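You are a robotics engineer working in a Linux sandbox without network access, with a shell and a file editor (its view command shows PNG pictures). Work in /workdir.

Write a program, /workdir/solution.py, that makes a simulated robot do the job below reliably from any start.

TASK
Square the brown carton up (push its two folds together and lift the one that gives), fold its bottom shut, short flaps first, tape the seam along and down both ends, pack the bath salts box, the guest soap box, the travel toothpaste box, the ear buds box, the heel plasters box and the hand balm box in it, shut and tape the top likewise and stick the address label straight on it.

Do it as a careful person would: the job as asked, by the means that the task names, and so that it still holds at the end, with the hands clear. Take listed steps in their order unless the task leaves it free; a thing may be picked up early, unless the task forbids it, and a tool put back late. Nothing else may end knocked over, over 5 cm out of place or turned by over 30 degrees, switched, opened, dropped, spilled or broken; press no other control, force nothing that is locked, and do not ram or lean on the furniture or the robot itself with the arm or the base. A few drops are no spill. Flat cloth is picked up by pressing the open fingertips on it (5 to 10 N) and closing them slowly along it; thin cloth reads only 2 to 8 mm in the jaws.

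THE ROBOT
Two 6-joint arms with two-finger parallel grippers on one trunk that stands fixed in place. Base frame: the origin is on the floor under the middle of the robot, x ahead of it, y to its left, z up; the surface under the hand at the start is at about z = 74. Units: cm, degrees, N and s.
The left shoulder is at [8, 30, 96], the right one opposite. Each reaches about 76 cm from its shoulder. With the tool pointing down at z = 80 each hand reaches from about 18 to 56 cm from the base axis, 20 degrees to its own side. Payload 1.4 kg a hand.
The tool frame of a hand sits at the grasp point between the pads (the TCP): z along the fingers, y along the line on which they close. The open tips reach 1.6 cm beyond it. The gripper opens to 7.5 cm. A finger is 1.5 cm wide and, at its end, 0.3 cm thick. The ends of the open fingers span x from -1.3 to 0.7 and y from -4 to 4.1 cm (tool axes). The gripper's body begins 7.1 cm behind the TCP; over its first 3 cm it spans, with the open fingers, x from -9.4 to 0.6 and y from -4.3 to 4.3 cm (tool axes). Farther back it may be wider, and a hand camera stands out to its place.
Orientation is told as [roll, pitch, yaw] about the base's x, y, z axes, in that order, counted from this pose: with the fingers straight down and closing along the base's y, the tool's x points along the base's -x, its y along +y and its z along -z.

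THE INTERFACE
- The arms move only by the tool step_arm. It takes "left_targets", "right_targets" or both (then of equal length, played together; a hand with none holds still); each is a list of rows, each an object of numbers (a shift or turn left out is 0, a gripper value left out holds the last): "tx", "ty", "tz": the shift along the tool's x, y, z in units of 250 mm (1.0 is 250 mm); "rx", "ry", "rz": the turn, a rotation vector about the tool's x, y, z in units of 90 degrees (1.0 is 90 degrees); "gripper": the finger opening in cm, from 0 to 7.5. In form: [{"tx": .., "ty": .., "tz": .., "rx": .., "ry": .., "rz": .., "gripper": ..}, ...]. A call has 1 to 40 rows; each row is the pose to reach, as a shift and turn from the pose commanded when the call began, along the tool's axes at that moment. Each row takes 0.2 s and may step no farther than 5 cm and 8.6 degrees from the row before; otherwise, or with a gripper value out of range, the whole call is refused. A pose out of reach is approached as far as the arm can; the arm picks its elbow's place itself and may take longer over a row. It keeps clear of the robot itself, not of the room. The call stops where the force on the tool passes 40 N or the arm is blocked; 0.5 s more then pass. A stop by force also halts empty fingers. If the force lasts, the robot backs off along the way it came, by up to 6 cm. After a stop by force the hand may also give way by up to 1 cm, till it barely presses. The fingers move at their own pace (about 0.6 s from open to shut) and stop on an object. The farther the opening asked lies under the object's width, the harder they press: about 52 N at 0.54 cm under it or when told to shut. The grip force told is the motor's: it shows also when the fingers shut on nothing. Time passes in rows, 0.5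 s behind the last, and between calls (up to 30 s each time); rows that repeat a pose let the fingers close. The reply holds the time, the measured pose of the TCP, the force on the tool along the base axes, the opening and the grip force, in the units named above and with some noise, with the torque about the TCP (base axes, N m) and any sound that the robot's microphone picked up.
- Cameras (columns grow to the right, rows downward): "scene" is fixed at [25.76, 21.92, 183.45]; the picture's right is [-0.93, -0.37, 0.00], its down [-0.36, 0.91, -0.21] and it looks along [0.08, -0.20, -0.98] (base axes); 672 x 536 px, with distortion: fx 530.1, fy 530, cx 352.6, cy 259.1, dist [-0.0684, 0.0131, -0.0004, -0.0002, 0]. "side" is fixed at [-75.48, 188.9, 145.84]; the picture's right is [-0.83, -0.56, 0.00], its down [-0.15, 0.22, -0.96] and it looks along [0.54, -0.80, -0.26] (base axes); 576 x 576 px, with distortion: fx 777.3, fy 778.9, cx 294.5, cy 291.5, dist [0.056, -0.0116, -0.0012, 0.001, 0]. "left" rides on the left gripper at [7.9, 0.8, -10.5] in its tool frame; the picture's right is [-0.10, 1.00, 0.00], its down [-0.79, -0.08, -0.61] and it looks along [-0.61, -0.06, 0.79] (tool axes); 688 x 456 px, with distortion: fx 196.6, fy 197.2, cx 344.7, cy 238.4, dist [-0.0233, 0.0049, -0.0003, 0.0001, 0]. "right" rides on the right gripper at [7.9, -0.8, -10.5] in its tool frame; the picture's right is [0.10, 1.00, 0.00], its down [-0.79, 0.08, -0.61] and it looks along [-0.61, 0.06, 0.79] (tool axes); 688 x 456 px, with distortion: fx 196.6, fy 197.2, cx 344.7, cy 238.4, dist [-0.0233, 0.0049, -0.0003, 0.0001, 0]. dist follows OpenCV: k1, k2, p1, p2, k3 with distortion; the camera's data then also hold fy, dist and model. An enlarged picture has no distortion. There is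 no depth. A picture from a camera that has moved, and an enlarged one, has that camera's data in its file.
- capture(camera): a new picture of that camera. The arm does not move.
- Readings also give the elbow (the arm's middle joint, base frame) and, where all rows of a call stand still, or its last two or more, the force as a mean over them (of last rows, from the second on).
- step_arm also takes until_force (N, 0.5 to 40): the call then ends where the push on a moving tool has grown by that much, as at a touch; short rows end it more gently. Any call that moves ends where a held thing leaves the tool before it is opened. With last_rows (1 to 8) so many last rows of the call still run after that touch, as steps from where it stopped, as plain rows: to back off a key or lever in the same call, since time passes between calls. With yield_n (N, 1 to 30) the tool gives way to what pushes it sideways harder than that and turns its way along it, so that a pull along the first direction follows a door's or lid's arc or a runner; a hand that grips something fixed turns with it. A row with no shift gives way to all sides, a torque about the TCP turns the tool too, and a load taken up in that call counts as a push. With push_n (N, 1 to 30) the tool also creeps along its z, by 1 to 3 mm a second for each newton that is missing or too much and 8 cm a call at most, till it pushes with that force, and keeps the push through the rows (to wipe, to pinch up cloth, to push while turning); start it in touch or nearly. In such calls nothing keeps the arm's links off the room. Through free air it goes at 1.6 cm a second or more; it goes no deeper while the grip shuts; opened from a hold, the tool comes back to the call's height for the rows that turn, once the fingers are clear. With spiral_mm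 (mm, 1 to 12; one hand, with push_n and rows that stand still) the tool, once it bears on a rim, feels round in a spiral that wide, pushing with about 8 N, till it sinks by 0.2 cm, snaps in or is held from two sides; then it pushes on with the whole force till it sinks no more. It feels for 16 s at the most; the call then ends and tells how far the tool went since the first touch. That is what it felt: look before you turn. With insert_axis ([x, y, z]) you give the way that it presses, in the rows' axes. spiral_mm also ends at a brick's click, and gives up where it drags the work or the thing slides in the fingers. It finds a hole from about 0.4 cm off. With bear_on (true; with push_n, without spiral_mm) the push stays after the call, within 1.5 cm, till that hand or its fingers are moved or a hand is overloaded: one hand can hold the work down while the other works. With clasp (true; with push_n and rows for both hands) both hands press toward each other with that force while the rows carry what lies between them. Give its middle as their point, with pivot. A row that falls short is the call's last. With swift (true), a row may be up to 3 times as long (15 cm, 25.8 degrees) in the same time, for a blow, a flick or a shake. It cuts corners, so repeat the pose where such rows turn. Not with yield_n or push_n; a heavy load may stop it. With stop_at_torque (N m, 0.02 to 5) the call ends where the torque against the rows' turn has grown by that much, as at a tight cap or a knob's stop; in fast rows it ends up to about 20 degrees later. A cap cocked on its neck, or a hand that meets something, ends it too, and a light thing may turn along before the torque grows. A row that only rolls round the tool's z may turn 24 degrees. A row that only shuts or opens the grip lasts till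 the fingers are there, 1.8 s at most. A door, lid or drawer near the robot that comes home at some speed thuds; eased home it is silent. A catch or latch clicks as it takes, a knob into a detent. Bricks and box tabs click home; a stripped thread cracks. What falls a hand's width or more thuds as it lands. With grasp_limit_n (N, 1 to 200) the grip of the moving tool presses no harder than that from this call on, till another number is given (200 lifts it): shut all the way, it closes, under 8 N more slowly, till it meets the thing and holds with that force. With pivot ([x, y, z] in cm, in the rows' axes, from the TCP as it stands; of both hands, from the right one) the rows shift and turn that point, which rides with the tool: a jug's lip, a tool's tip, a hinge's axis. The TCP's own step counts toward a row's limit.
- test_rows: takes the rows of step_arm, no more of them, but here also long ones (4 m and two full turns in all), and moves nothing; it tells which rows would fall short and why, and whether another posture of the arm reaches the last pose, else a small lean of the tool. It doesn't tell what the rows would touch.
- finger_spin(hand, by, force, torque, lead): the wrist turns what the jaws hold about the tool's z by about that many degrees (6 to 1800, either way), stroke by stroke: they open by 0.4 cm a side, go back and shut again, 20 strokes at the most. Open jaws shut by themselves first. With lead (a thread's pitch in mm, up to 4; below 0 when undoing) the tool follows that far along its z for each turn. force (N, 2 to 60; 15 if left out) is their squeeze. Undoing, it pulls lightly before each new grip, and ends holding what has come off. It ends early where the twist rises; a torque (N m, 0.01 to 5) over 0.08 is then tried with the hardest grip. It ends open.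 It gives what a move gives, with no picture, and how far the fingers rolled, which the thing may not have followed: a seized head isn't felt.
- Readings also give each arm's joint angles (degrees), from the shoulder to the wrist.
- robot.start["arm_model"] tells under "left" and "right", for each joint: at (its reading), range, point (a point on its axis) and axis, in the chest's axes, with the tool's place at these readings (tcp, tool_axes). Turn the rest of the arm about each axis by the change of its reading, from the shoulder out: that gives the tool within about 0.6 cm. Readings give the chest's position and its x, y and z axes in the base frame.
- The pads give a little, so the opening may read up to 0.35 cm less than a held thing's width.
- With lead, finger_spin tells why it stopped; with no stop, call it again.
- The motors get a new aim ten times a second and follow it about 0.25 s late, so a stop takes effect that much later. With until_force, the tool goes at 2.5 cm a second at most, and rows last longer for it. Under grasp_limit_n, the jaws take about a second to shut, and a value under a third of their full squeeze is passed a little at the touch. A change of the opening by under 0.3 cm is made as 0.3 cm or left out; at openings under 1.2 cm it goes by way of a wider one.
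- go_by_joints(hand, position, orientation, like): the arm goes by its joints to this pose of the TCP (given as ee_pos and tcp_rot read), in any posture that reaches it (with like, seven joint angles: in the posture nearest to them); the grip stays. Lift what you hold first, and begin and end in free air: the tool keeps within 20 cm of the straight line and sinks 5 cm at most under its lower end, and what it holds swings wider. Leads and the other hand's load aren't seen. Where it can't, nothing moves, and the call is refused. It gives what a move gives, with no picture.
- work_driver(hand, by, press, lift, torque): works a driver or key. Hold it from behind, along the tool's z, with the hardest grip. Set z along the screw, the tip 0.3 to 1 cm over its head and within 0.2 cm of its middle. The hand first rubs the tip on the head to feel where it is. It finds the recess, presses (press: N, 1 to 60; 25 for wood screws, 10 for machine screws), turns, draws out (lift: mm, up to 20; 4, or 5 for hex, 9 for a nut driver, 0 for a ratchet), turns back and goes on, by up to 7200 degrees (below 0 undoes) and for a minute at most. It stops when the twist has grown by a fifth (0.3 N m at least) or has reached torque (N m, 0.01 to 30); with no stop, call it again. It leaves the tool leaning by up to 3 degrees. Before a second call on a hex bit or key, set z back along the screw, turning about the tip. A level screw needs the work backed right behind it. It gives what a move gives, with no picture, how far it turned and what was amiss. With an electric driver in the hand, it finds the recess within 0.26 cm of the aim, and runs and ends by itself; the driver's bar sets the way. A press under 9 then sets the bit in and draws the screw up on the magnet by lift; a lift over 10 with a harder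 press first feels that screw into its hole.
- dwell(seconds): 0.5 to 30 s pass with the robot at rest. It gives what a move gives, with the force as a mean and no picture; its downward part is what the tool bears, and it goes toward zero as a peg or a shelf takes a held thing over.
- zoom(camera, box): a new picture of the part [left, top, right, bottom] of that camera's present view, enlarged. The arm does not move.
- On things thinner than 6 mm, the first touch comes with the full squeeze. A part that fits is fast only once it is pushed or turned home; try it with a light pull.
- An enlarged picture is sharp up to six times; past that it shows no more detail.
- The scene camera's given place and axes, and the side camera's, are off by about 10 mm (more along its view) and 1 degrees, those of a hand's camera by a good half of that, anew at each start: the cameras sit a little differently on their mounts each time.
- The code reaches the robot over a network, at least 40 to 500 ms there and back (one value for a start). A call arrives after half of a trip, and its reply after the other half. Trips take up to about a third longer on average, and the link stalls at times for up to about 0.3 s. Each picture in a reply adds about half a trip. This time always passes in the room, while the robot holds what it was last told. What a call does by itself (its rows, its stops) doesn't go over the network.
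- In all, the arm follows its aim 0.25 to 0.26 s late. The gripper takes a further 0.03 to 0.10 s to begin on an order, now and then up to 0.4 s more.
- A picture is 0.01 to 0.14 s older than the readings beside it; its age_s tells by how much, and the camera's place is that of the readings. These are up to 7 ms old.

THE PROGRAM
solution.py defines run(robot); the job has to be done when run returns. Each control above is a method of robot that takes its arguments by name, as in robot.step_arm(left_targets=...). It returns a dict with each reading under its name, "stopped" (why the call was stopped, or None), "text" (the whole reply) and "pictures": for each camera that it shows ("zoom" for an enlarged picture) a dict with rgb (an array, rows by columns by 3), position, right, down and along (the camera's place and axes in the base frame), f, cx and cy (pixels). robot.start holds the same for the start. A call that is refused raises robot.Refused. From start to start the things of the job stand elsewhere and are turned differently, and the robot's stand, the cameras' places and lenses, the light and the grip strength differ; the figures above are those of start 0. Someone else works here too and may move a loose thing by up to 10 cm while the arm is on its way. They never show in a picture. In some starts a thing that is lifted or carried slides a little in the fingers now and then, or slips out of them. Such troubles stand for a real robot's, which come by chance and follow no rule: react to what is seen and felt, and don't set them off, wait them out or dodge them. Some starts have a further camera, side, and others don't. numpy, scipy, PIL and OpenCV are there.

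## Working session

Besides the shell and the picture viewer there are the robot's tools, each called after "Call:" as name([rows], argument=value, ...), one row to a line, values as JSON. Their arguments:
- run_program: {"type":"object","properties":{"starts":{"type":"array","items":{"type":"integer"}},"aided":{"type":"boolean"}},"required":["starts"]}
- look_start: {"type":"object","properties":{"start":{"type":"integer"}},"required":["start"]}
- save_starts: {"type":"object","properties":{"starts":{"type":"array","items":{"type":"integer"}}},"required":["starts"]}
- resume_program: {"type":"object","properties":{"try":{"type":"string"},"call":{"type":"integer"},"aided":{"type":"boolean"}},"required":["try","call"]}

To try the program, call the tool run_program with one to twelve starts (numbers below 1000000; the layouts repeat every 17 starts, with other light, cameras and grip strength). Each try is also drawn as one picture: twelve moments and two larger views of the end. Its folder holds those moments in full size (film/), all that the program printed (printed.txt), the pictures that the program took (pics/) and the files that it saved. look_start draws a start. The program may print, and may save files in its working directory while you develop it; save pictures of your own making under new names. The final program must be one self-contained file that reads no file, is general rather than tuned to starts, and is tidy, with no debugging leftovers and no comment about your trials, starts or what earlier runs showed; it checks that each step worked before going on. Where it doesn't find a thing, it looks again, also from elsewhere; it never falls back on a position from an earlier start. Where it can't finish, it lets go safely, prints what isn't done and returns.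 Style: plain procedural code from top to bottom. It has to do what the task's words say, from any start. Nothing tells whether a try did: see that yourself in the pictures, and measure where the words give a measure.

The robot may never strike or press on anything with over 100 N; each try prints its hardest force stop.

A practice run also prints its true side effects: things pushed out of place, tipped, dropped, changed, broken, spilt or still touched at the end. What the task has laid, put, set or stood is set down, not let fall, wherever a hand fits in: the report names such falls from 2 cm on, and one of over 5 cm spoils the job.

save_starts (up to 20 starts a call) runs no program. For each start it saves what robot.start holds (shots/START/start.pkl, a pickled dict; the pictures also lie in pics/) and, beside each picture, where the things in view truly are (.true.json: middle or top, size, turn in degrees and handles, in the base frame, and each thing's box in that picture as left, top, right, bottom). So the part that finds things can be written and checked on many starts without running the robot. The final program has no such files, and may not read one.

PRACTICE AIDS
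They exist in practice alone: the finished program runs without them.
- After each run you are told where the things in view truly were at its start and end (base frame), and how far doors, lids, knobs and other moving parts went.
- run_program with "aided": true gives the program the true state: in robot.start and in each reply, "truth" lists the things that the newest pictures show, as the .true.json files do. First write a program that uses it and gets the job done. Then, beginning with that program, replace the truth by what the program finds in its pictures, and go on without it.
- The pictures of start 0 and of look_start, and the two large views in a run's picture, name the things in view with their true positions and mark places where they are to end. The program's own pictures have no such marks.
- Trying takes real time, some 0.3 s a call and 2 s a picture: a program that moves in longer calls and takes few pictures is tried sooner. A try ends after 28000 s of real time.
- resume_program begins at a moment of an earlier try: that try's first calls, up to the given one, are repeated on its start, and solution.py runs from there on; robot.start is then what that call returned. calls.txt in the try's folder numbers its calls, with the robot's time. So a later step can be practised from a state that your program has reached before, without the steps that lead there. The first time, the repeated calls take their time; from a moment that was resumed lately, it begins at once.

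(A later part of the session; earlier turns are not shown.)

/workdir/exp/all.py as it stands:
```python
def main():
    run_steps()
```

```bash
cd /workdir && cat src/job.py src/pack.py
```

```text
# ---------------------------------------------------------------- the job

def keep_watch():
    """Look anew at whatever no longer seems to lie where it was."""
    view = shoot("scene")[0]
    for name in ("gun", *SLOTS):
        if name in S.pose and name not in S.packed:
            quality, in_sight = likeness([without_others(view, name)], name)[:, 0]
            if in_sight > 0.3 and quality < 0.38:
                relocate(name)


def clear_table():
    for _ in range(2):
        keep_watch()
        for name in sorted(SLOTS, key=lambda name: -abs(S.pose[name][0][1] + 7)):
            if in_the_way(name):
                move_aside(name)


def facing_up():
    """1 if the carton's top is up, -1 if its bottom is, 0 if it lies on a wall."""
    return round(S.pose["carton"][1][2, 2])


def stand_upside_down():
    if facing_up() == 0:
        raise_carton("bottom", UPSIDE_DOWN_SPOTS)
        stand_by("left")
        track()
    require(facing_up() == -1, "the carton does not stand on its top")


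def set_square():
    carry_by_short_flaps("bottom", spot_pose(UPSIDE_DOWN_SPOTS[0], "bottom"))
    stand_by(*HANDS)
    track()
    require(abs(S.shear - 90) < 9, "the carton is not square")


def fold_long_flaps(end):
    if not shut_enough(end):
        slide_carton(end, seam_spot(end))
        break_long_flaps(end)
    look_at_flaps(LONG_FACES, end)
    require(shut_enough(end), "the long flaps stand too far open")


def turn_over():
    if facing_up() == -1:
        lay_on_side(LYING_SPOTS)
        stand_by("right")
        track()
    if facing_up() == 0:
        raise_carton("top", UPRIGHT_SPOTS)
        stand_by("left")
        track()
    require(facing_up() == 1, "the carton does not stand upright")
    slide_carton("top", spot_pose(PACKING_SPOT, "top"))


def shut_short_top_flaps():
    for name in SLOTS:
        forget(name)
    fold_short_flaps("top")


def put_label_on():
    if "feeder" not in S.blocks:
        take_label()
    if "left" in S.held:
        stick_label()
    check_label()


STEPS = [("find the things", survey), ("lay the tape gun ready", turn_gun), ("make room", clear_table), ("square the carton up", square_up),
         ("stand the carton on its top", stand_upside_down), ("set the carton square", set_square),
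         ("fold the short bottom flaps", fold_short_flaps, "bottom"), ("fold the long bottom flaps", fold_long_flaps, "bottom"),
         ("tape the bottom", tape_seam, "bottom"), ("turn the carton over", turn_over),
         *((f"pack the {name}", pack_box, name) for name in SLOTS),
         ("fold the short top flaps", shut_short_top_flaps), ("fold the long top flaps", fold_long_flaps, "top"),
         ("tape the top", tape_seam, "top"), ("stick the label on", put_label_on), ("put the tape gun back", return_gun)]


def release(hand):
    """After a mishap: note what has slipped out of a hand, let go of a pinched flap and draw the hand back."""
    if S.held.get(hand, "label") != "label" and gap(hand) < 1.2:
        empty_hand(hand)
        fingers(**{hand: 3.0}, grasp_limit_n=200)
    elif hand not in S.held and S.now[hand + "_grip_force"] > 5 and gap(hand) > 0.1:
        fingers(**{hand: min(gap(hand) + 2.5, 7.5)}, grasp_limit_n=200)
    if clearance(moved(riding(hand), where(hand)), room()) < 2.5:
        draw_back(hand)


def put_back(hand):
    """Set what a hand holds down where it was taken from, and stand by."""
    name = S.held.get(hand)
    if name == "gun":
        lay_gun(S.former[name])
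    elif name in SLOTS:
        set_box_down(hand, S.taken_at, S.former[name])
    stand_by(hand)


def take_stock():
    if S.seen:
        track()
        for name in ("gun", *SLOTS):
            if name not in S.pose and name not in S.packed:
                search(name)
        keep_watch()


def worked(step, *details):
    try:
        step(*details)
        return True
    except Exception as trouble:
        dbg(trouble_text(trouble))
        print(f"Trouble: {trouble}")
        return False


def recover():
    for step, *details in [(rest, 1.0)] + [(step, hand) for step in (release, put_back) for hand in HANDS] + [(take_stock,)]:
        worked(step, *details)


def attempt(step, *details):
    """Do a step; after a mishap, get the hands free, look at things anew and try again."""
    for _ in range(5):
        if worked(step, *details):
            return True
        recover()
    return False


def run(robot):
    begin(robot)
    begin_seeing()
    for k, (_, step, *details) in enumerate(STEPS):
        if not attempt(step, *details):
            print("Not done: " + "; ".join(what for what, *_ in STEPS[k:]))
            if S.home and step is not return_gun:
                attempt(return_gun)
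            return
    print("The parcel is packed, taped and labelled.")


# ---------------------------------------------------------------- moving and packing the boxes

# Each box's slot, in the order of packing: x, y, the box that lies under it, and its turn.
# Tall boxes stay near the middle, clear of the short flaps as these swing in.
SLOTS = {"heel plasters box": (7.0, 3.5, None, 0), "travel toothpaste box": (-4.8, -3.1, None, 0),
         "guest soap box": (6.5, -2.3, None, 0), "bath salts box": (-1.1, 3.5, None, 0),
         "hand balm box": (-0.7, -4.3, "travel toothpaste box", 0), "ear buds box": (-0.5, 2.9, "bath salts box", 90)}
FLOOR, RELEASE_HEIGHT, BOX_SQUEEZE = -4.5, 1.2, 14


def box_size(name):
    return np.array(BOX_SIZES[name])


def box_block(name, pose):
    return block(pose[0], box_size(name) / 2, pose[1])


def box_balls(name):
    """Balls along a box's edges, in its own frame."""
    half = box_size(name) / 2 - 0.3
    steps = vec(*grid(np.linspace(-1, 1, 7), (-1, 0, 1), (-1, 1)))
    return np.array([(*(step * half), 0.3) for step in steps if (abs(step) == 1).sum() > 1])


def box_grips(name):
    """Ways to hold a box from above, in its own frame: anywhere along it, leaning, and across either side that fits."""
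    length, width, height = box_size(name)
    place, lean, yaw = grid(np.linspace(-1, 1, 7), range(-72, 73, 6), range(0, 360, 180 if length > 6 else 90))
    R = aim(yaw, lean)
    tip = toward(yaw) * (place * (np.where(yaw % 180, width, length) / 2 - 1.5))[:, None] + (height / 2 - 1.4) * Z
    return tip - R @ TIP, R


def grip_width(name, grip):
    return abs(grip[1][..., 1]) @ box_size(name)


def swayed(pose, grips, yaws, tilts):
    """The box's poses when it is turned a little about the grip, as the jaws will set it straight, and what that costs."""
    yaw, tilt = grid(yaws, tilts)
    across = axes_of(np.cross(grips[1][:, :, 1], Z), grips[1][:, :, 1], Z)[:, None]
    R = across @ turn(Z, yaw) @ turn(X, tilt) @ transposed(across)
    pivot = point_of(grips, TIP)[:, None] * (1, 1, 0)
    return compose(pose, (pivot - apply(R, pivot), R)), abs(yaw) / 45 + abs(tilt) / 25


def best_of_each(poses, scores):
    chosen = np.arange(len(scores)), scores.argmax(1)
    return pick(poses, chosen), scores[chosen]


def away_from(hand, place):
    return unit((place - arm_base(hand)) * (1, 1, 0))


def table_options(hand, name, pose, grips, yaws=(0,), tilts=(0,), without=()):
    """For each grip the hand's best pose at a box on the table, and its score."""
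    boxes, cost = swayed(pose, grips, yaws, tilts)
    poses = compose(boxes, (grips[0][:, None], grips[1][:, None]))
    local = hand_balls(7.5)
    margins = np.minimum.reduce([margin(hand, poses, local, room(name, *without)[1:]), slack(hand, shifted(poses, 4 * Z)) / 6 + 0.5,
                                 slack(hand, shifted(poses, away_from(hand, pose[0]))) / 6 + 0.5])
    fine = margins > -1
    balls = moved(local, pick(poses, fine))
    margins[fine] = np.minimum.reduce([margins[fine], 0.8 + clearance(balls, [TABLE_TOP]), 1.0 + 2 * clearance(balls, [box_block(name, pose)])])
    # Where the jaws meet the box askew, both have to land well short of its ends.
    seen = compose(invert(pose), poses)
    skew = np.minimum(abs(seen[1][..., :2, 1]).min(-1), 0.7)
    lengthwise = abs(np.cross(grips[1][:, :, 1], Z))
    to_end = (lengthwise * (box_size(name) / 2 - abs(point_of(grips, TIP)))).sum(-1)[:, None]
    short = 1.4 + grip_width(name, grips)[:, None] / 2 * skew / np.sqrt(1 - skew ** 2) - to_end
    return best_of_each(poses, np.minimum(margins, 1.5) - cost - 4 * np.maximum(short, 0))


def deck():
    """The open carton's frame for packing: at its floor, x to the robot's right."""
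    along = -seam_direction()
    return S.pose["carton"][0] + FLOOR * Z, axes_of(along, np.cross(Z, along), Z)


def slot_pose(name, above=0.0):
    x, y, under, yaw = SLOTS[name]
    z = box_size(under)[2] if under else 0.0
    return compose(deck(), (vec(x, y, z + above + box_size(name)[2] / 2), turn(Z, yaw)))


def shaft(*without):
    """The room's blocks, with the open carton's walls and flaps made thick outward."""
    rim = HIGH + FLAP - FLOOR
    walls = [block(side * (inner + 1.2) + rim / 2 * Z, (LONG + WIDE - inner + 1) * (1 - abs(side) - Z) + 1.2 * abs(side) + rim / 2 * Z)
             for axis, inner in ((X, LONG - WALL), (Y, WIDE - WALL)) for side in (axis, -axis)]
    return room(*CARTON_PARTS, *without) + blocks_at(deck(), walls)


def slot_options(name, grips):
    """For each grip the right hand's best pose to let go of a box in its slot, and its score."""
    boxes, cost = swayed(slot_pose(name, RELEASE_HEIGHT), grips, (0,), range(-24, 25, 3))
    poses = compose(boxes, (grips[0][:, None], grips[1][:, None]))
    margins = np.minimum(margin("right", poses, hand_balls(grip_width(name, grips).max() + 0.7), shaft(name)),
                         slack("right", shifted(poses, 5 * Z)) / 6 + 0.5)
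    return best_of_each(poses, np.minimum(margins, 1.5) - 0.2 * cost - 0.03 * norm(grips[0][:, None, :2]))


def take_box(hand, name, pose, grip):
    fingers(**{hand: 7.5})
    go(hand, shifted(pose, 4 * Z))
    pose = compose(seen_from(hand, name), pose)
    S.awkward.add(name)
    move(**{hand: [shifted(pose, 3 * Z), pose]}, step=1.0, hold=1)
    require(norm(falls_short(hand)) < 1.5, f"the hand does not get at the {name}")
    fingers(7, **{hand: 0}, grasp_limit_n=BOX_SQUEEZE)
    dbg('gap', gap(hand), grip_width(name, grip), falls_short(hand))
    require(-0.9 < gap(hand) - grip_width(name, grip) < 1.2, f"the fingers missed the {name}")
    S.awkward.discard(name)
    take_up(hand, name, grip, box_balls(name))
    S.taken_at = pose
    lift(4 * Z, hand, step=1.0)


def ease_of_taking(name, pose, *without):
    return max(table_options(hand, name, pose, box_grips(name), (0, -24, 24), (0, -12, 12), without)[1].max() for hand in HANDS)


def plan_pulls(name):
    """Ways to swing a box round by hooking the fingers over a side near one end: their worth, the ease of taking it
    then, the hand, its poses and the box's last pose."""
    start, (length, width, height), plans = S.pose[name], box_size(name), []
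    lever, obstacles = length / 2 - 1.7, room(name, *CARTON_PARTS * int(S.shear < 55))[1:]
    lean, skew, roll = grid(range(0, 61, 6), range(-30, 31, 15), range(0, 360, 30))
    for hand, end, side in itertools.product(HANDS, (1, -1), (1, -1)):
        R = aim(90 * side + skew, lean, roll)
        hooks = vec(end * lever, side * (width / 2 + 0.5), height / 2) - R[:, :, 2] / R[:, 2:, 2] - R @ TIP, R
        poses = compose(start, hooks)
        first = np.minimum.reduce([margin(hand, poses, hand_balls(0), room(name)),
                                   slack(hand, shifted(poses, away_from(hand, start[0]))) / 6 + 0.5,
                                   1 + 5 * clearance(moved(hand_balls(0, -2.0), poses), [box_block(name, start)])])
        for swing in (25, 40, 55) if first.max() > 0.2 else ():
            pivot, turns = -end * (length ** 2 + width ** 2) / 14 / lever * X, turn(Z, -end * side * np.linspace(0, swing, 4))
            boxes = compose(start, (pivot - turns @ pivot, turns))
            target = pick(boxes, -1)
            margins = np.minimum(first, margin(hand, compose(target, hooks), hand_balls(0), room(name)))
            scores = 2 * np.minimum(margins, 1.2) - abs(skew) / 60 - lean / 100
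            if margins.max() > 0.2 and clearance(moved(box_balls(name), target), obstacles) > 0.5:
                ease = ease_of_taking(name, target)
                plans.append((scores.max() + 2 * ease - swing / 150, ease, hand, compose(boxes, pick(hooks, scores.argmax())), target))
    return plans


def pull_round(name, hand, poses, target):
    dbg('pull', name, hand, desc(hand, pick(poses, 0)), desc(hand, pick(poses, -1)), target[0], heading_of(target[1][:, 0]))
    fingers(**{hand: 0})
    go(hand, shifted(pick(poses, 0), 4 * Z))
    path = list(zip(*compose(seen_from(hand, name), poses)))
    move(**{hand: [shifted(path[0], 3 * Z), *path, shifted(path[-1], 4 * Z)]}, step=0.7, swing=4.0)
    note(name, target)
    stand_by(hand)
    track()
    relocate(name)
    S.awkward.discard(name)


def make_takeable(name):
    relocate(name)
    for _ in range(3):
        ease = -9.0 if name in S.awkward else ease_of_taking(name, S.pose[name])
        plans = [plan for plan in plan_pulls(name) if plan[1] > ease + 0.3] if ease < 0.6 else []
        if not plans:
            return
        pull_round(name, *max(plans, key=lambda plan: plan[0])[2:])


def plan_shift(name, targets):
    """The hand, grip, poses and target with which a box is best taken to one of some places on the table, and the score."""
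    grips, plans = box_grips(name), []
    for hand in HANDS:
        takes, scores = table_options(hand, name, S.pose[name], grips, (0, -12, 12, -24, 24), (0, -12, 12, -24, 24))
        best = np.argsort(0.1 * norm(grips[0][:, :2]) - scores)[:100]
        for (target, worth), half_turn in itertools.product(targets if scores.max() > -1.5 else (), (0, 180)):
            target = target[0], target[1] @ turn(Z, half_turn)
            sets, also = table_options(hand, name, target, pick(grips, best))
            total = scores[best] + worth + 0.3 * also + 3 * np.minimum(also, 0.5) - 0.1 * norm(grips[0][best, :2])
            k = total.argmax()
            plans.append((total[k], hand, pick(grips, best[k]), pick(takes, best[k]), pick(sets, k), target))
            dbg(plans.append(plans.pop() + (scores[best[k]], also[k], worth)))
    require(plans, f"no hand reaches the {name}")
    return max(plans, key=lambda plan: plan[0])


def set_box_down(hand, pose, target):
    go(hand, shifted(pose, 3 * Z))
    move(**{hand: [with_tip(pose, -1.5 * Z)]}, step=0.8, hold=1)
    let_go(hand, target, 7.5)
    lift(4 * Z, hand)
    stand_by(hand)


def shift_box(name, targets):
    _, hand, grip, taking, setting, target, *info = plan_shift(name, targets)
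    dbg('shift', name, hand, np.array(info), desc(hand, taking), desc(hand, setting), target[0])
    take_box(hand, name, taking, grip)
    set_box_down(hand, setting, target)
    relocate(name)


def lying(name, x, y, yaw):
    return vec(x, y, TABLE + box_size(name)[2] / 2), turn(Z, yaw)


def plan_packing(name, pose, grips, releases, scores):
    """The grip and the poses with which the right hand best takes a box from a pose to its slot, and what that loses."""
    plans = []
    for half_turn in (0, 180):
        takes, also = table_options("right", name, (pose[0], pose[1] @ turn(Z, half_turn)), grips)
        total = 3 * (scores - scores.max()) + np.minimum(also - 1.0, 0) + 1.0
        k = total.argmax()
        plans.append((total[k], pick(grips, k), pick(takes, k), pick(releases, k)))
    return max(plans, key=lambda plan: plan[0])


def slot_choices(name):
    grips = box_grips(name)
    releases, scores = slot_options(name, grips)
    best = np.argsort(-scores)[:30]
    return pick(grips, best), pick(releases, best), scores[best]


def staging_places(name, choices):
    places = [lying(name, *place) for place in zip(*grid((40, 44, 48), (3, 7, 11), range(0, 180, 20)))]
    places = [place for place in places if clearance(moved(box_balls(name), place), room(name)[1:]) > 1.5]
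    return [(place, plan_packing(name, place, *choices)[0]) for place in places]


def put_in_slot(name, release):
    """Lower the box that the right hand holds into its slot, also if it has slid in the fingers."""
    rim, planned = S.pose["carton"][0][2] + HIGH + FLAP, S.grip["right"]
    way_in = way_out("right", release, riding("right"), shaft(), Z, lambda pose: pose[0][2] > rim + 8)
    go("right", way_in[-1])
    look_in_hand("right")
    grip = S.grip["right"]
    if norm(grip[0] - planned[0]) > 0.7 or angle_between(grip[1], planned[1]) > 7:
        releases, scores = slot_options(name, (grip[0][None], grip[1][None]))
        dbg('slid', grip[0] - planned[0], angle_between(grip[1], planned[1]), scores[0])
        require(scores[0] > -0.5, f"the {name} has slid in the fingers")
        release = pick(releases, 0)
        way_in = way_out("right", release, riding("right"), shaft(), Z, lambda pose: pose[0][2] > rim + 8)
    move(right=way_in[::-1], step=1.0, swing=4.0, hold=1)
    dbg(contents(name), 'hand off', where('right')[0] - release[0])
    opening = gap("right") + 0.8
    let_go("right", slot_pose(name), opening)
    S.packed.add(name)
    dbg(contents(name))
    move(right=way_out("right", release, hand_balls(opening), shaft(name), Z, lambda pose: pose[0][2] > rim + 3)[1:], step=1.5)


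def pack_box(name):
    if name not in S.packed:
        make_takeable(name)
        choices = slot_choices(name)
        if plan_packing(name, S.pose[name], *choices)[0] < 0.5:
            shift_box(name, staging_places(name, choices))
        score, grip, taking, release = plan_packing(name, S.pose[name], *choices)
        dbg('pack', name, score, choices[2][0], grip[0], desc('right', taking), desc('right', release))
        take_box("right", name, taking, grip)
        put_in_slot(name, release)
        stand_by("right")
    track()
    dbg(contents())
    dbg(record('packed', name))


def work_area():
    """Blocks over the places that the carton, the gun and the hands will need."""
    area = [block((49, -8, TABLE), (17, 19, 6)), block((48, -9, TABLE), (26, 8, 6), turn(Z, -29)),
            block(PACKING_SPOT[0], (15, 12, 6), turn(Z, PACKING_SPOT[1])), block((44, 7, TABLE), (10, 10, 6))]
    start, end = flat_place(S.pose["carton"]), squaring_place()
    for t in (0, 0.5, 1) if S.shear < 55 else ():
        place, heading = start[0] + t * (end[0] - start[0]), start[1] + t * wrap(end[1] - start[1])
        area += [block(place + 7.5 * toward(heading), half, turn(Z, heading)) for half in ((19.5, 13.2, 6), (24.5, 8, 6))]
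    return area


def stays_in_reach(name, pose):
    """Whether a hand can take a box from this pose once the carton stands open for packing."""
    carton, shut = standing(*PACKING_SPOT[0][:2], PACKING_SPOT[1], "top"), {(face, "bottom"): 90.0 for face in SHORT_FACES + LONG_FACES}
    return supposing(carton, lambda: ease_of_taking(name, pose), shut) > 0.45


def free_places(name):
    """Poses for a box beside the work, where the table is seen to be bare, and what each is worth."""
    view, found = shoot("scene")[0], []
    for x, y in zip(*grid(range(20, 70, 4), range(-60, 61, 4))):
        hand = "left" if y > 0 else "right"
        pose = lying(name, x, y, heading_of(vec(x, y, 0) - arm_base(hand)))
        balls = moved(box_balls(name), pose)
        bare = colour_votes([view], vec(*np.meshgrid(x + np.arange(-4, 5), y + np.arange(-4, 5)), TABLE), "table")[..., 0].mean()
        free = min(clearance(balls, room(name)[1:]) - 2, clearance(balls, work_area()))
        if free > 0.5 and bare > 0.7 and x > S.near_edge + 2:
            found.append((pose, min(free, 3) / 3 - norm(pose[0] - S.pose[name][0]) / 50 - abs(norm(pose[0] - arm_base(hand)) - 48) / 30))
    return sorted(found, key=lambda one: -one[1])


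def move_aside(name):
    make_takeable(name)
    places = free_places(name)
    sides = [[place for place in places if place[0][0][1] * side > 0][:6] for side in SIDE.values()]
    shift_box(name, [place for place in sides[0] + sides[1] if stays_in_reach(name, place[0])])


def in_the_way(name):
    """Whether a box lies in the way of the work, or would get out of reach behind it."""
    return clearance(moved(box_balls(name), S.pose[name]), work_area()) < 0 or not stays_in_reach(name, S.pose[name])
```

```bash
cd /workdir && python3 build.py exp/all.py && cat build.py && wc solution.py
```

```text
#!/usr/bin/env python3
"""build.py exp.py [checkpoint.pkl] -> solution.py (dev build)"""
import sys, os, pickle, base64
parts = [p.strip() for p in open('src/ORDER').read().split()]
src = ''.join(open(f'src/{p}.py').read() for p in parts) + open('src/dev.py').read()
resume = 'None'
if len(sys.argv) > 2:
    raw = open(sys.argv[2], 'rb').read()
    n = pickle.loads(raw)[0]
    print('resume', os.path.dirname(sys.argv[2]), 'call', n)
    resume = f'__import__("base64").b64decode({base64.b64encode(raw)!r})'
src += '\n\n' + open(sys.argv[1]).read()
src += f'''

def run(robot):
    resume = {resume}
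    dev_begin(robot, resume)
    if not resume:
        dev_cams(robot)
    try:
        main()
    except Exception:
        traceback.print_exc(file=__import__("sys").stdout)
    checkpoint("end")
'''
open('solution.py', 'w').write(src)
compile(src, 'solution.py', 'exec')
  3219  18268 143688 solution.py
```

Call:
run_program(starts=[36,56,46,65,50,51,54,61,58,35,45,55], aided=true)

```text
start 36: the program ran to its end; ended at 2330 s after 1079 calls; force stops 0; side effects: none; picture: runs/117_start36/film.png
truly, at the start (base frame, cm): brown carton middle [49.2, -9.2, 74.2], turned -91.0 degrees; bath salts box middle [39.9, 29.5, 76.0], turned -13.0 degrees; brown carton inside top [44.8, -9.1, 81.8], turned -91.0 degrees; guest soap box middle [36.9, 13.5, 75.5], turned 115.0 degrees; travel toothpaste box middle [67.2, 0.0, 75.4], turned -96.0 degrees; ear buds box middle [66.8, -37.4, 75.9], turned 73.0 degrees; heel plasters box middle [55.6, 15.0, 75.2], turned -94.0 degrees; hand balm box middle [42.9, -38.8, 76.0], turned 71.0 degrees; address label middle [64.7, 18.4, 81.5], turned -80.0 degrees; brown carton back bottom flap middle [40.1, -24.0, 75.1], turned to 0.0 degrees (shut 90.0, open 0.0); brown carton right bottom flap middle [40.5, -27.6, 74.4], turned to -0.0 degrees (shut 90.0, open 0.0); brown carton front bottom flap middle [40.3, -9.1, 74.2], turned to 0.0 degrees (shut 90.0, open 0.0); brown carton back wall middle [49.0, -24.2, 75.1], turned to 178.0 degrees (shut 90.0, open 0.0); brown carton right wall middle [49.0, -27.7, 74.4], turned to 2.0 degrees (shut 90.0, open 0.0); brown carton left bottom flap middle [40.8, -5.6, 74.8], turned to 0.0 degrees (shut 90.0, open 0.0); brown carton left wall middle [49.3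, -5.7, 74.8], turned to 2.0 degrees (shut 90.0, open 0.0)
truly, at the end (base frame, cm): brown carton middle [52.3, -1.4, 79.2], turned -29.0 degrees; bath salts box middle [49.0, -4.7, 76.6], turned 146.0 degrees; brown carton inside top [48.6, -8.1, 74.8], turned -29.0 degrees; guest soap box middle [53.8, -13.0, 76.2], turned 146.0 degrees; travel toothpaste box middle [42.9, -8.8, 76.2], turned -28.0 degrees; ear buds box middle [49.6, -6.0, 80.4], turned -119.0 degrees; heel plasters box middle [56.8, -8.2, 75.9], turned -30.0 degrees; hand balm box middle [46.2, -12.3, 79.3], turned -24.0 degrees; address label middle [64.7, 18.4, 81.5], turned -80.0 degrees; brown carton back top flap middle [46.7, -12.4, 86.6], turned to 52.5 degrees (shut 90.0, open 0.0); red tape gun middle [50.5, -51.1, 76.9], turned 69.0 degrees; brown carton back wall middle [45.3, -15.0, 79.2], turned to 92.0 degrees (shut 90.0, open 0.0); brown carton right top flap middle [55.2, -11.9, 84.0], turned to 88.6 degrees (shut 90.0, open 0.0); brown carton left top flap middle [42.4, -4.5, 84.0], turned to 88.0 degrees (shut 90.0, open 0.0); brown carton back bottom flap middle [47.1, -11.7, 74.2], turned to 90.0 degrees (shut 90.0, open 0.0); brown carton right wall middle [58.6, -13.7, 79.2], turned to 88.0 degrees (shut 90.0, open 0.0)
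truly, parts that move: brown carton back bottom flap turns from 90 (shut) to 0 (open) degrees: 0 at the start, -11.4 to 90.3 on the way, 90 at the end; brown carton right bottom flap turns from 90 (shut) to 0 (open) degrees: -0 at the start, -0 to 149.6 on the way, 89.7 at the end; brown carton front bottom flap turns from 90 (shut) to 0 (open) degrees: 0 at the start, -1.3 to 90.4 on the way, 90 at the end; brown carton back wall turns from 90 (shut) to 0 (open) degrees: 178 at the start, 45 to 178 on the way, 92 at the end; brown carton right wall turns from 90 (shut) to 0 (open) degrees: 2 at the start, 2 to 135 on the way, 88 at the end; brown carton left bottom flap turns from 90 (shut) to 0 (open) degrees: 0 at the start, 0 to 153.1 on the way, 89.7 at the end; brown carton left wall turns from 90 (shut) to 0 (open) degrees: 2 at the start, 2 to 135 on the way, 88 at the end; brown carton left top flap turns from 90 (shut) to 0 (open) degrees: 0 at the start, 0 to 132.2 on the way, 88 at the end
64 find the things Trouble: found no travel toothpaste box
450 tape the bottom Trouble: a move was stopped
731 pack the bath salts box Trouble: the bath salts box has slid in the fingers
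solution.py:3007: RuntimeWarning: invalid value encountered in arccos
  return f"(hd {heading_of(z):.0f} lean {np.degrees(np.arccos(-z[2])):.0f} q {joints_at(hand, P)[3:].round(0)})"
999 tape the top Trouble: a move was stopped
1021 tape the top Trouble: a place is out of reach
1038 tape the top Trouble: a place is out of reach
1055 tape the top Trouble: a place is out of reach
1072 tape the top Trouble: a place is out of reach
GAVE UP tape the top

start 56: the program ran to its end; ended at 2443 s after 1004 calls; force stops 0; side effects: none; picture: runs/117_start56/film.png
truly, at the start (base frame, cm): brown carton middle [50.3, 3.5, 74.2], turned -90.0 degrees; bath salts box middle [52.3, 31.6, 76.0], turned -140.0 degrees; brown carton inside top [45.8, 3.5, 81.8], turned -90.0 degrees; guest soap box middle [43.6, 20.6, 75.5], turned 149.0 degrees; travel toothpaste box middle [70.2, 3.2, 75.4], turned -93.0 degrees; ear buds box middle [60.4, -30.4, 75.9], turned 28.0 degrees; heel plasters box middle [54.5, 46.1, 75.2], turned -149.0 degrees; hand balm box middle [46.7, -31.2, 76.0], turned -75.0 degrees; address label middle [69.8, 25.5, 81.5], turned -74.0 degrees; brown carton back bottom flap middle [41.3, -11.5, 75.1], turned to 0.0 degrees (shut 90.0, open 0.0); brown carton right bottom flap middle [41.7, -15.0, 74.4], turned to -0.0 degrees (shut 90.0, open 0.0); brown carton front bottom flap middle [41.4, 3.5, 74.2], turned to 0.0 degrees (shut 90.0, open 0.0); brown carton back wall middle [50.2, -11.5, 75.1], turned to 178.0 degrees (shut 90.0, open 0.0); brown carton left bottom flap middle [41.8, 7.0, 74.8], turned to 0.0 degrees (shut 90.0, open 0.0); brown carton right wall middle [50.2, -15.0, 74.4], turned to 2.0 degrees (shut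 90.0, open 0.0); brown carton left wall middle [50.3, 7.0, 74.8], turned to 2.0 degrees (shut 90.0, open 0.0)
truly, at the end (base frame, cm): brown carton middle [52.4, -1.4, 79.2], turned -27.0 degrees; bath salts box middle [48.9, -5.5, 76.6], turned -27.0 degrees; brown carton inside top [48.9, -8.3, 74.8], turned -27.0 degrees; guest soap box middle [53.9, -14.0, 76.2], turned 152.0 degrees; travel toothpaste box middle [43.3, -9.6, 76.2], turned 155.0 degrees; ear buds box middle [49.8, -6.1, 80.4], turned 63.0 degrees; heel plasters box middle [57.0, -8.3, 75.9], turned 152.0 degrees; hand balm box middle [46.8, -12.9, 79.2], turned -27.0 degrees; address label middle [50.7, -5.0, 84.5], turned -117.0 degrees; red tape gun middle [50.9, -45.3, 76.9], turned 4.0 degrees; brown carton back wall middle [45.8, -15.3, 79.2], turned to 91.8 degrees (shut 90.0, open 0.0); brown carton back top flap middle [47.5, -11.9, 84.3], turned to 90.2 degrees (shut 90.0, open 0.0); brown carton right top flap middle [55.6, -11.8, 83.9], turned to 90.0 degrees (shut 90.0, open 0.0); brown carton left top flap middle [42.6, -4.9, 83.9], turned to 90.0 degrees (shut 90.0, open 0.0); brown carton back bottom flap middle [47.5, -11.9, 74.2], turned to 90.0 degrees (shut 90.0, open 0.0); brown carton front top flap middle [50.6, -4.8, 84.3], turned to 90.3 degrees (shut 90.0, open 0.0)
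truly, parts that move: brown carton back bottom flap turns from 90 (shut) to 0 (open) degrees: 0 at the start, -11.8 to 90.4 on the way, 90 at the end; brown carton right bottom flap turns from 90 (shut) to 0 (open) degrees: -0 at the start, -0 to 150.8 on the way, 89.7 at the end; brown carton front bottom flap turns from 90 (shut) to 0 (open) degrees: 0 at the start, -1 to 90.4 on the way, 90 at the end; brown carton back wall turns from 90 (shut) to 0 (open) degrees: 178 at the start, 45 to 178 on the way, 91.8 at the end; brown carton left bottom flap turns from 90 (shut) to 0 (open) degrees: 0 at the start, 0 to 151.8 on the way, 89.7 at the end; brown carton right wall turns from 90 (shut) to 0 (open) degrees: 2 at the start, 2 to 135 on the way, 88.2 at the end; brown carton left wall turns from 90 (shut) to 0 (open) degrees: 2 at the start, 2 to 135 on the way, 88.2 at the end; brown carton left top flap turns from 90 (shut) to 0 (open) degrees: 0 at the start, 0 to 131.1 on the way, 90 at the end
ALL DONE

start 46: the program ran to its end; ended at 2479 s after 1018 calls; force stops 1, the hardest at 40 N; side effects: none; picture: runs/117_start46/film.png
truly, at the start (base frame, cm): brown carton middle [49.0, 7.5, 74.2], turned -90.0 degrees; bath salts box middle [36.9, 27.2, 76.0], turned 73.0 degrees; brown carton inside top [44.5, 7.5, 81.8], turned -90.0 degrees; guest soap box middle [41.4, 49.0, 75.5], turned 18.0 degrees; travel toothpaste box middle [69.6, 23.5, 75.4], turned -2.0 degrees; ear buds box middle [66.8, -0.1, 75.9], turned -74.0 degrees; heel plasters box middle [47.0, 23.4, 75.2], turned -113.0 degrees; hand balm box middle [69.6, -22.5, 76.0], turned 86.0 degrees; address label middle [61.5, 37.5, 81.5], turned -90.0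 degrees; brown carton back bottom flap middle [40.1, -7.5, 75.1], turned to 0.0 degrees (shut 90.0, open 0.0); brown carton left bottom flap middle [40.5, 11.0, 74.8], turned to 0.0 degrees (shut 90.0, open 0.0); brown carton right bottom flap middle [40.5, -11.0, 74.4], turned to -0.0 degrees (shut 90.0, open 0.0); brown carton front bottom flap middle [40.1, 7.5, 74.2], turned to 0.0 degrees (shut 90.0, open 0.0); brown carton left wall middle [49.0, 11.0, 74.8], turned to 2.0 degrees (shut 90.0, open 0.0); brown carton back wall middle [49.0, -7.5, 75.1], turned to 178.0 degrees (shut 90.0, open 0.0); brown carton right wall middle [49.0, -11.0, 74.4], turned to 2.0 degrees (shut 90.0, open 0.0)
truly, at the end (base frame, cm): brown carton middle [50.3, -11.6, 79.2], turned -67.0 degrees; bath salts box middle [45.5, -12.7, 76.6], turned 114.0 degrees; brown carton inside top [43.2, -14.6, 74.8], turned -67.0 degrees; guest soap box middle [43.1, -21.4, 76.2], turned -65.0 degrees; travel toothpaste box middle [38.3, -12.2, 76.1], turned 114.0 degrees; ear buds box middle [45.2, -13.6, 80.4], turned 23.0 degrees; heel plasters box middle [49.3, -20.0, 75.9], turned 114.0 degrees; hand balm box middle [38.7, -15.8, 79.6], turned -67.0 degrees; address label middle [61.5, 37.5, 81.5], turned -90.0 degrees; brown carton back top flap middle [36.4, -18.1, 88.1], turned to 0.0 degrees (shut 90.0, open 0.0); brown carton right top flap middle [46.0, -21.7, 83.8], turned to 91.2 degrees (shut 90.0, open 0.0); brown carton right wall middle [47.6, -25.2, 79.2], turned to 87.4 degrees (shut 90.0, open 0.0); brown carton back wall middle [36.4, -18.1, 79.2], turned to 92.6 degrees (shut 90.0, open 0.0); red tape gun middle [42.7, -55.7, 76.9], turned 44.0 degrees; brown carton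 right bottom flap middle [46.0, -21.7, 74.5], turned to 89.7 degrees (shut 90.0, open 0.0); brown carton front top flap middle [50.2, -11.6, 88.1], turned to 0.3 degrees (shut 90.0, open 0.0)
truly, parts that move: brown carton back bottom flap turns from 90 (shut) to 0 (open) degrees: 0 at the start, -11.3 to 90.3 on the way, 90.2 at the end; brown carton left bottom flap turns from 90 (shut) to 0 (open) degrees: 0 at the start, -0.1 to 145.5 on the way, 89.7 at the end; brown carton right bottom flap turns from 90 (shut) to 0 (open) degrees: -0 at the start, -0 to 147.9 on the way, 89.7 at the end; brown carton front bottom flap turns from 90 (shut) to 0 (open) degrees: 0 at the start, -0.9 to 90.3 on the way, 90 at the end; brown carton left wall turns from 90 (shut) to 0 (open) degrees: 2 at the start, 2 to 135 on the way, 87.4 at the end; brown carton back wall turns from 90 (shut) to 0 (open) degrees: 178 at the start, 45 to 178 on the way, 92.6 at the end; brown carton right wall turns from 90 (shut) to 0 (open) degrees: 2 at the start, 2 to 135 on the way, 87.4 at the end; brown carton left top flap turns from 90 (shut) to 0 (open) degrees: 0 at the start, -0.2 to 107.9 on the way, 64.4 at the end
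254 square the carton up Trouble: the carton stays flat
275 square the carton up Trouble: a move was stopped
728 pack the guest soap box Trouble: the guest soap box has moved
923 fold the short top flaps Trouble: the short flaps do not stay down
945 fold the short top flaps Trouble: the short flaps do not stay down
967 fold the short top flaps Trouble: the short flaps do not stay down
989 fold the short top flaps Trouble: the short flaps do not stay down
1011 fold the short top flaps Trouble: the short flaps do not stay down
GAVE UP fold the short top flaps

start 65: the program ran to its end; ended at 2794 s after 1060 calls; force stops 0; side effects: none; picture: runs/117_start65/film.png
truly, at the start (base frame, cm): brown carton middle [47.3, 5.4, 74.2], turned -97.0 degrees; bath salts box middle [37.7, 39.7, 76.0], turned -99.0 degrees; brown carton inside top [42.8, 5.9, 81.8], turned -97.0 degrees; guest soap box middle [46.0, 24.3, 75.5], turned -84.0 degrees; travel toothpaste box middle [71.0, 6.9, 75.4], turned -80.0 degrees; ear buds box middle [68.3, -11.0, 75.9], turned -83.0 degrees; heel plasters box middle [52.8, 37.1, 75.2], turned -124.0 degrees; hand balm box middle [39.4, -26.5, 76.0], turned -43.0 degrees; address label middle [71.3, 28.5, 81.5], turned -103.0 degrees; brown carton back bottom flap middle [36.6, -8.4, 75.1], turned to 0.0 degrees (shut 90.0, open 0.0); brown carton right bottom flap middle [36.6, -11.9, 74.4], turned to -0.0 degrees (shut 90.0, open 0.0); brown carton front bottom flap middle [38.4, 6.5, 74.2], turned to 0.0 degrees (shut 90.0, open 0.0); brown carton back wall middle [45.5, -9.5, 75.1], turned to 178.0 degrees (shut 90.0, open 0.0); brown carton left bottom flap middle [39.3, 9.9, 74.8], turned to 0.0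 degrees (shut 90.0, open 0.0); brown carton left wall middle [47.7, 8.9, 74.8], turned to 2.0 degrees (shut 90.0, open 0.0); brown carton back top flap middle [54.3, -10.5, 75.1], turned to 0.0 degrees (shut 90.0, open 0.0)
truly, at the end (base frame, cm): brown carton middle [51.8, -1.9, 79.2], turned -29.0 degrees; bath salts box middle [48.4, -5.4, 76.6], turned -34.0 degrees; brown carton inside top [48.1, -8.6, 74.8], turned -29.0 degrees; guest soap box middle [53.5, -13.3, 76.2], turned 149.0 degrees; travel toothpaste box middle [43.0, -8.9, 76.2], turned 153.0 degrees; ear buds box middle [49.0, -6.8, 80.4], turned -119.0 degrees; heel plasters box middle [56.6, -8.0, 75.9], turned 150.0 degrees; hand balm box middle [45.9, -12.9, 79.2], turned -29.0 degrees; address label middle [49.7, -5.3, 84.5], turned -119.0 degrees; brown carton back wall middle [44.9, -15.6, 79.2], turned to 92.1 degrees (shut 90.0, open 0.0); brown carton back top flap middle [46.7, -12.2, 84.3], turned to 90.3 degrees (shut 90.0, open 0.0); red tape gun middle [51.6, -46.6, 76.9], turned -2.0 degrees; brown carton right top flap middle [54.7, -12.4, 83.9], turned to 90.0 degrees (shut 90.0, open 0.0); brown carton left top flap middle [41.9, -5.1, 83.9], turned to 90.0 degrees (shut 90.0, open 0.0); brown carton back bottom flap middle [46.7, -12.2, 74.2], turned to 90.0 degrees (shut 90.0, open 0.0); brown carton front top flap middle [49.9, -5.2, 84.3], turned to 90.3 degrees (shut 90.0, open 0.0)
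truly, parts that move: brown carton back bottom flap turns from 90 (shut) to 0 (open) degrees: 0 at the start, -12.6 to 90.4 on the way, 90 at the end; brown carton right bottom flap turns from 90 (shut) to 0 (open) degrees: -0 at the start, -0 to 150.7 on the way, 89.7 at the end; brown carton front bottom flap turns from 90 (shut) to 0 (open) degrees: 0 at the start, -0.6 to 90.3 on the way, 90 at the end; brown carton back wall turns from 90 (shut) to 0 (open) degrees: 178 at the start, 45 to 178 on the way, 92.1 at the end; brown carton left bottom flap turns from 90 (shut) to 0 (open) degrees: 0 at the start, 0 to 149.1 on the way, 89.7 at the end; brown carton left wall turns from 90 (shut) to 0 (open) degrees: 2 at the start, 2 to 135 on the way, 87.9 at the end; brown carton back top flap turns from 90 (shut) to 0 (open) degrees: 0 at the start, -3.9 to 90.3 on the way, 90.3 at the end; brown carton left top flap turns from 90 (shut) to 0 (open) degrees: 0 at the start, 0 to 132.2 on the way, 90 at the end
680 pack the bath salts box Trouble: a move was stopped
708 pack the bath salts box Trouble: a move was stopped
ALL DONE

start 50: the program ran to its end; ended at 2816 s after 1112 calls; force stops 1, the hardest at 40 N; side effects: none; picture: runs/117_start50/film.png
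truly, at the start (base frame, cm): brown carton middle [36.6, 10.4, 74.2], turned -105.0 degrees; bath salts box middle [34.6, 58.5, 76.0], turned 52.0 degrees; brown carton inside top [32.3, 11.6, 81.8], turned -105.0 degrees; guest soap box middle [25.4, 31.3, 75.5], turned -176.0 degrees; travel toothpaste box middle [51.7, 30.1, 75.4], turned -143.0 degrees; ear buds box middle [52.4, -9.7, 75.9], turned -122.0 degrees; heel plasters box middle [28.2, 44.5, 75.2], turned -124.0 degrees; hand balm box middle [24.6, -22.5, 76.0], turned 33.0 degrees; address label middle [44.9, 44.3, 81.5], turned -85.0 degrees; red tape gun middle [42.8, -36.1, 76.9], turned 8.0 degrees; brown carton left bottom flap middle [29.3, 16.0, 74.8], turned to 0.0 degrees (shut 90.0, open 0.0); brown carton front bottom flap middle [28.0, 12.8, 74.2], turned to 0.0 degrees (shut 90.0, open 0.0); brown carton left wall middle [37.5, 13.8, 74.8], turned to 2.0 degrees (shut 90.0, open 0.0); brown carton right top flap middle [39.9, -9.6, 74.4], turned to -0.0 degrees (shut 90.0, open 0.0); brown carton right wall middle [31.7, -7.4, 74.4], turned to 2.0 degrees (shut 90.0, open 0.0); label feeder middle [47.5, 44.5, 77.7], turned -85.0 degrees
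truly, at the end (base frame, cm): brown carton middle [51.0, -6.4, 79.2], turned -32.0 degrees; bath salts box middle [47.3, -9.8, 76.6], turned 144.0 degrees; brown carton inside top [46.9, -12.8, 74.8], turned -32.0 degrees; guest soap box middle [51.5, -18.4, 76.2], turned 141.0 degrees; travel toothpaste box middle [41.2, -13.5, 76.2], turned -30.0 degrees; ear buds box middle [48.1, -11.0, 80.4], turned -122.0 degrees; heel plasters box middle [55.1, -13.4, 75.9], turned 146.0 degrees; hand balm box middle [44.2, -16.9, 79.3], turned -31.0 degrees; address label middle [49.1, -9.7, 84.6], turned -121.0 degrees; red tape gun middle [42.9, -36.2, 76.9], turned 8.0 degrees; brown carton back top flap middle [45.2, -16.4, 84.3], turned to 90.2 degrees (shut 90.0, open 0.0); label feeder middle [47.5, 44.5, 77.7], turned -85.0 degrees; brown carton back wall middle [43.2, -19.6, 79.2], turned to 91.9 degrees (shut 90.0, open 0.0); brown carton right top flap middle [53.3, -17.0, 83.9], turned to 90.1 degrees (shut 90.0, open 0.0); brown carton left top flap middle [40.9, -8.9, 83.9], turned to 90.0 degrees (shut 90.0, open 0.0); brown carton front top flap middle [49.0, -9.6, 84.3], turned to 90.3 degrees (shut 90.0, open 0.0)
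truly, parts that move: brown carton left bottom flap turns from 90 (shut) to 0 (open) degrees: 0 at the start, -0.1 to 144.3 on the way, 89.7 at the end; brown carton front bottom flap turns from 90 (shut) to 0 (open) degrees: 0 at the start, -1.5 to 90.3 on the way, 90 at the end; brown carton left wall turns from 90 (shut) to 0 (open) degrees: 2 at the start, 2 to 134.8 on the way, 88.1 at the end; brown carton right top flap turns from 90 (shut) to 0 (open) degrees: -0 at the start, -0.7 to 143.5 on the way, 90.1 at the end; brown carton right wall turns from 90 (shut) to 0 (open) degrees: 2 at the start, 2 to 134.8 on the way, 88.1 at the end; brown carton left top flap turns from 90 (shut) to 0 (open) degrees: 0 at the start, 0 to 131.7 on the way, 90 at the end; brown carton front top flap turns from 90 (shut) to 0 (open) degrees: 0 at the start, 0 to 90.3 on the way, 90.3 at the end; brown carton back bottom flap turns from 90 (shut) to 0 (open) degrees: 0 at the start, -11.4 to 90.4 on the way, 90 at the end
92 make room Trouble: a move was stopped
273 square the carton up Trouble: a move was stopped
667 pack the travel toothpaste box Trouble: the travel toothpaste box has moved
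ALL DONE

start 51: the program ran to its end; ended at 647 s after 319 calls; force stops 2, the hardest at 49 N; side effects: none; picture: runs/117_start51/film.png
truly, at the start (base frame, cm): brown carton middle [39.8, 4.5, 74.2], turned -59.0 degrees; bath salts box middle [43.3, 26.3, 76.0], turned -60.0 degrees; brown carton inside top [36.0, 2.2, 81.8], turned -59.0 degrees; guest soap box middle [31.6, 27.5, 75.5], turned -6.0 degrees; travel toothpaste box middle [60.0, 16.1, 75.4], turned -26.0 degrees; ear buds box middle [63.2, 4.4, 75.9], turned 141.0 degrees; heel plasters box middle [38.9, 44.4, 75.2], turned 6.0 degrees; hand balm box middle [27.3, -25.2, 76.0], turned 65.0 degrees; address label middle [63.1, 33.4, 81.5], turned -91.0 degrees; brown carton left bottom flap middle [30.7, 3.1, 74.8], turned to 0.0 degrees (shut 90.0, open 0.0); brown carton front bottom flap middle [32.2, -0.1, 74.2], turned to 0.0 degrees (shut 90.0, open 0.0); brown carton left wall middle [38.0, 7.5, 74.8], turned to 2.0 degrees (shut 90.0, open 0.0); brown carton back bottom flap middle [40.0, -12.9, 75.1], turned to 0.0 degrees (shut 90.0, open 0.0); brown carton left top flap middle [45.3, 11.9, 74.8], turned to 0.0 degrees (shut 90.0, open 0.0); brown carton back wall middle [47.6, -8.3, 75.1], turned to 178.0 degrees (shut 90.0, open 0.0); brown carton front top flap middle [47.4, 9.1, 74.2], turned to 0.0 degrees (shut 90.0, open 0.0)
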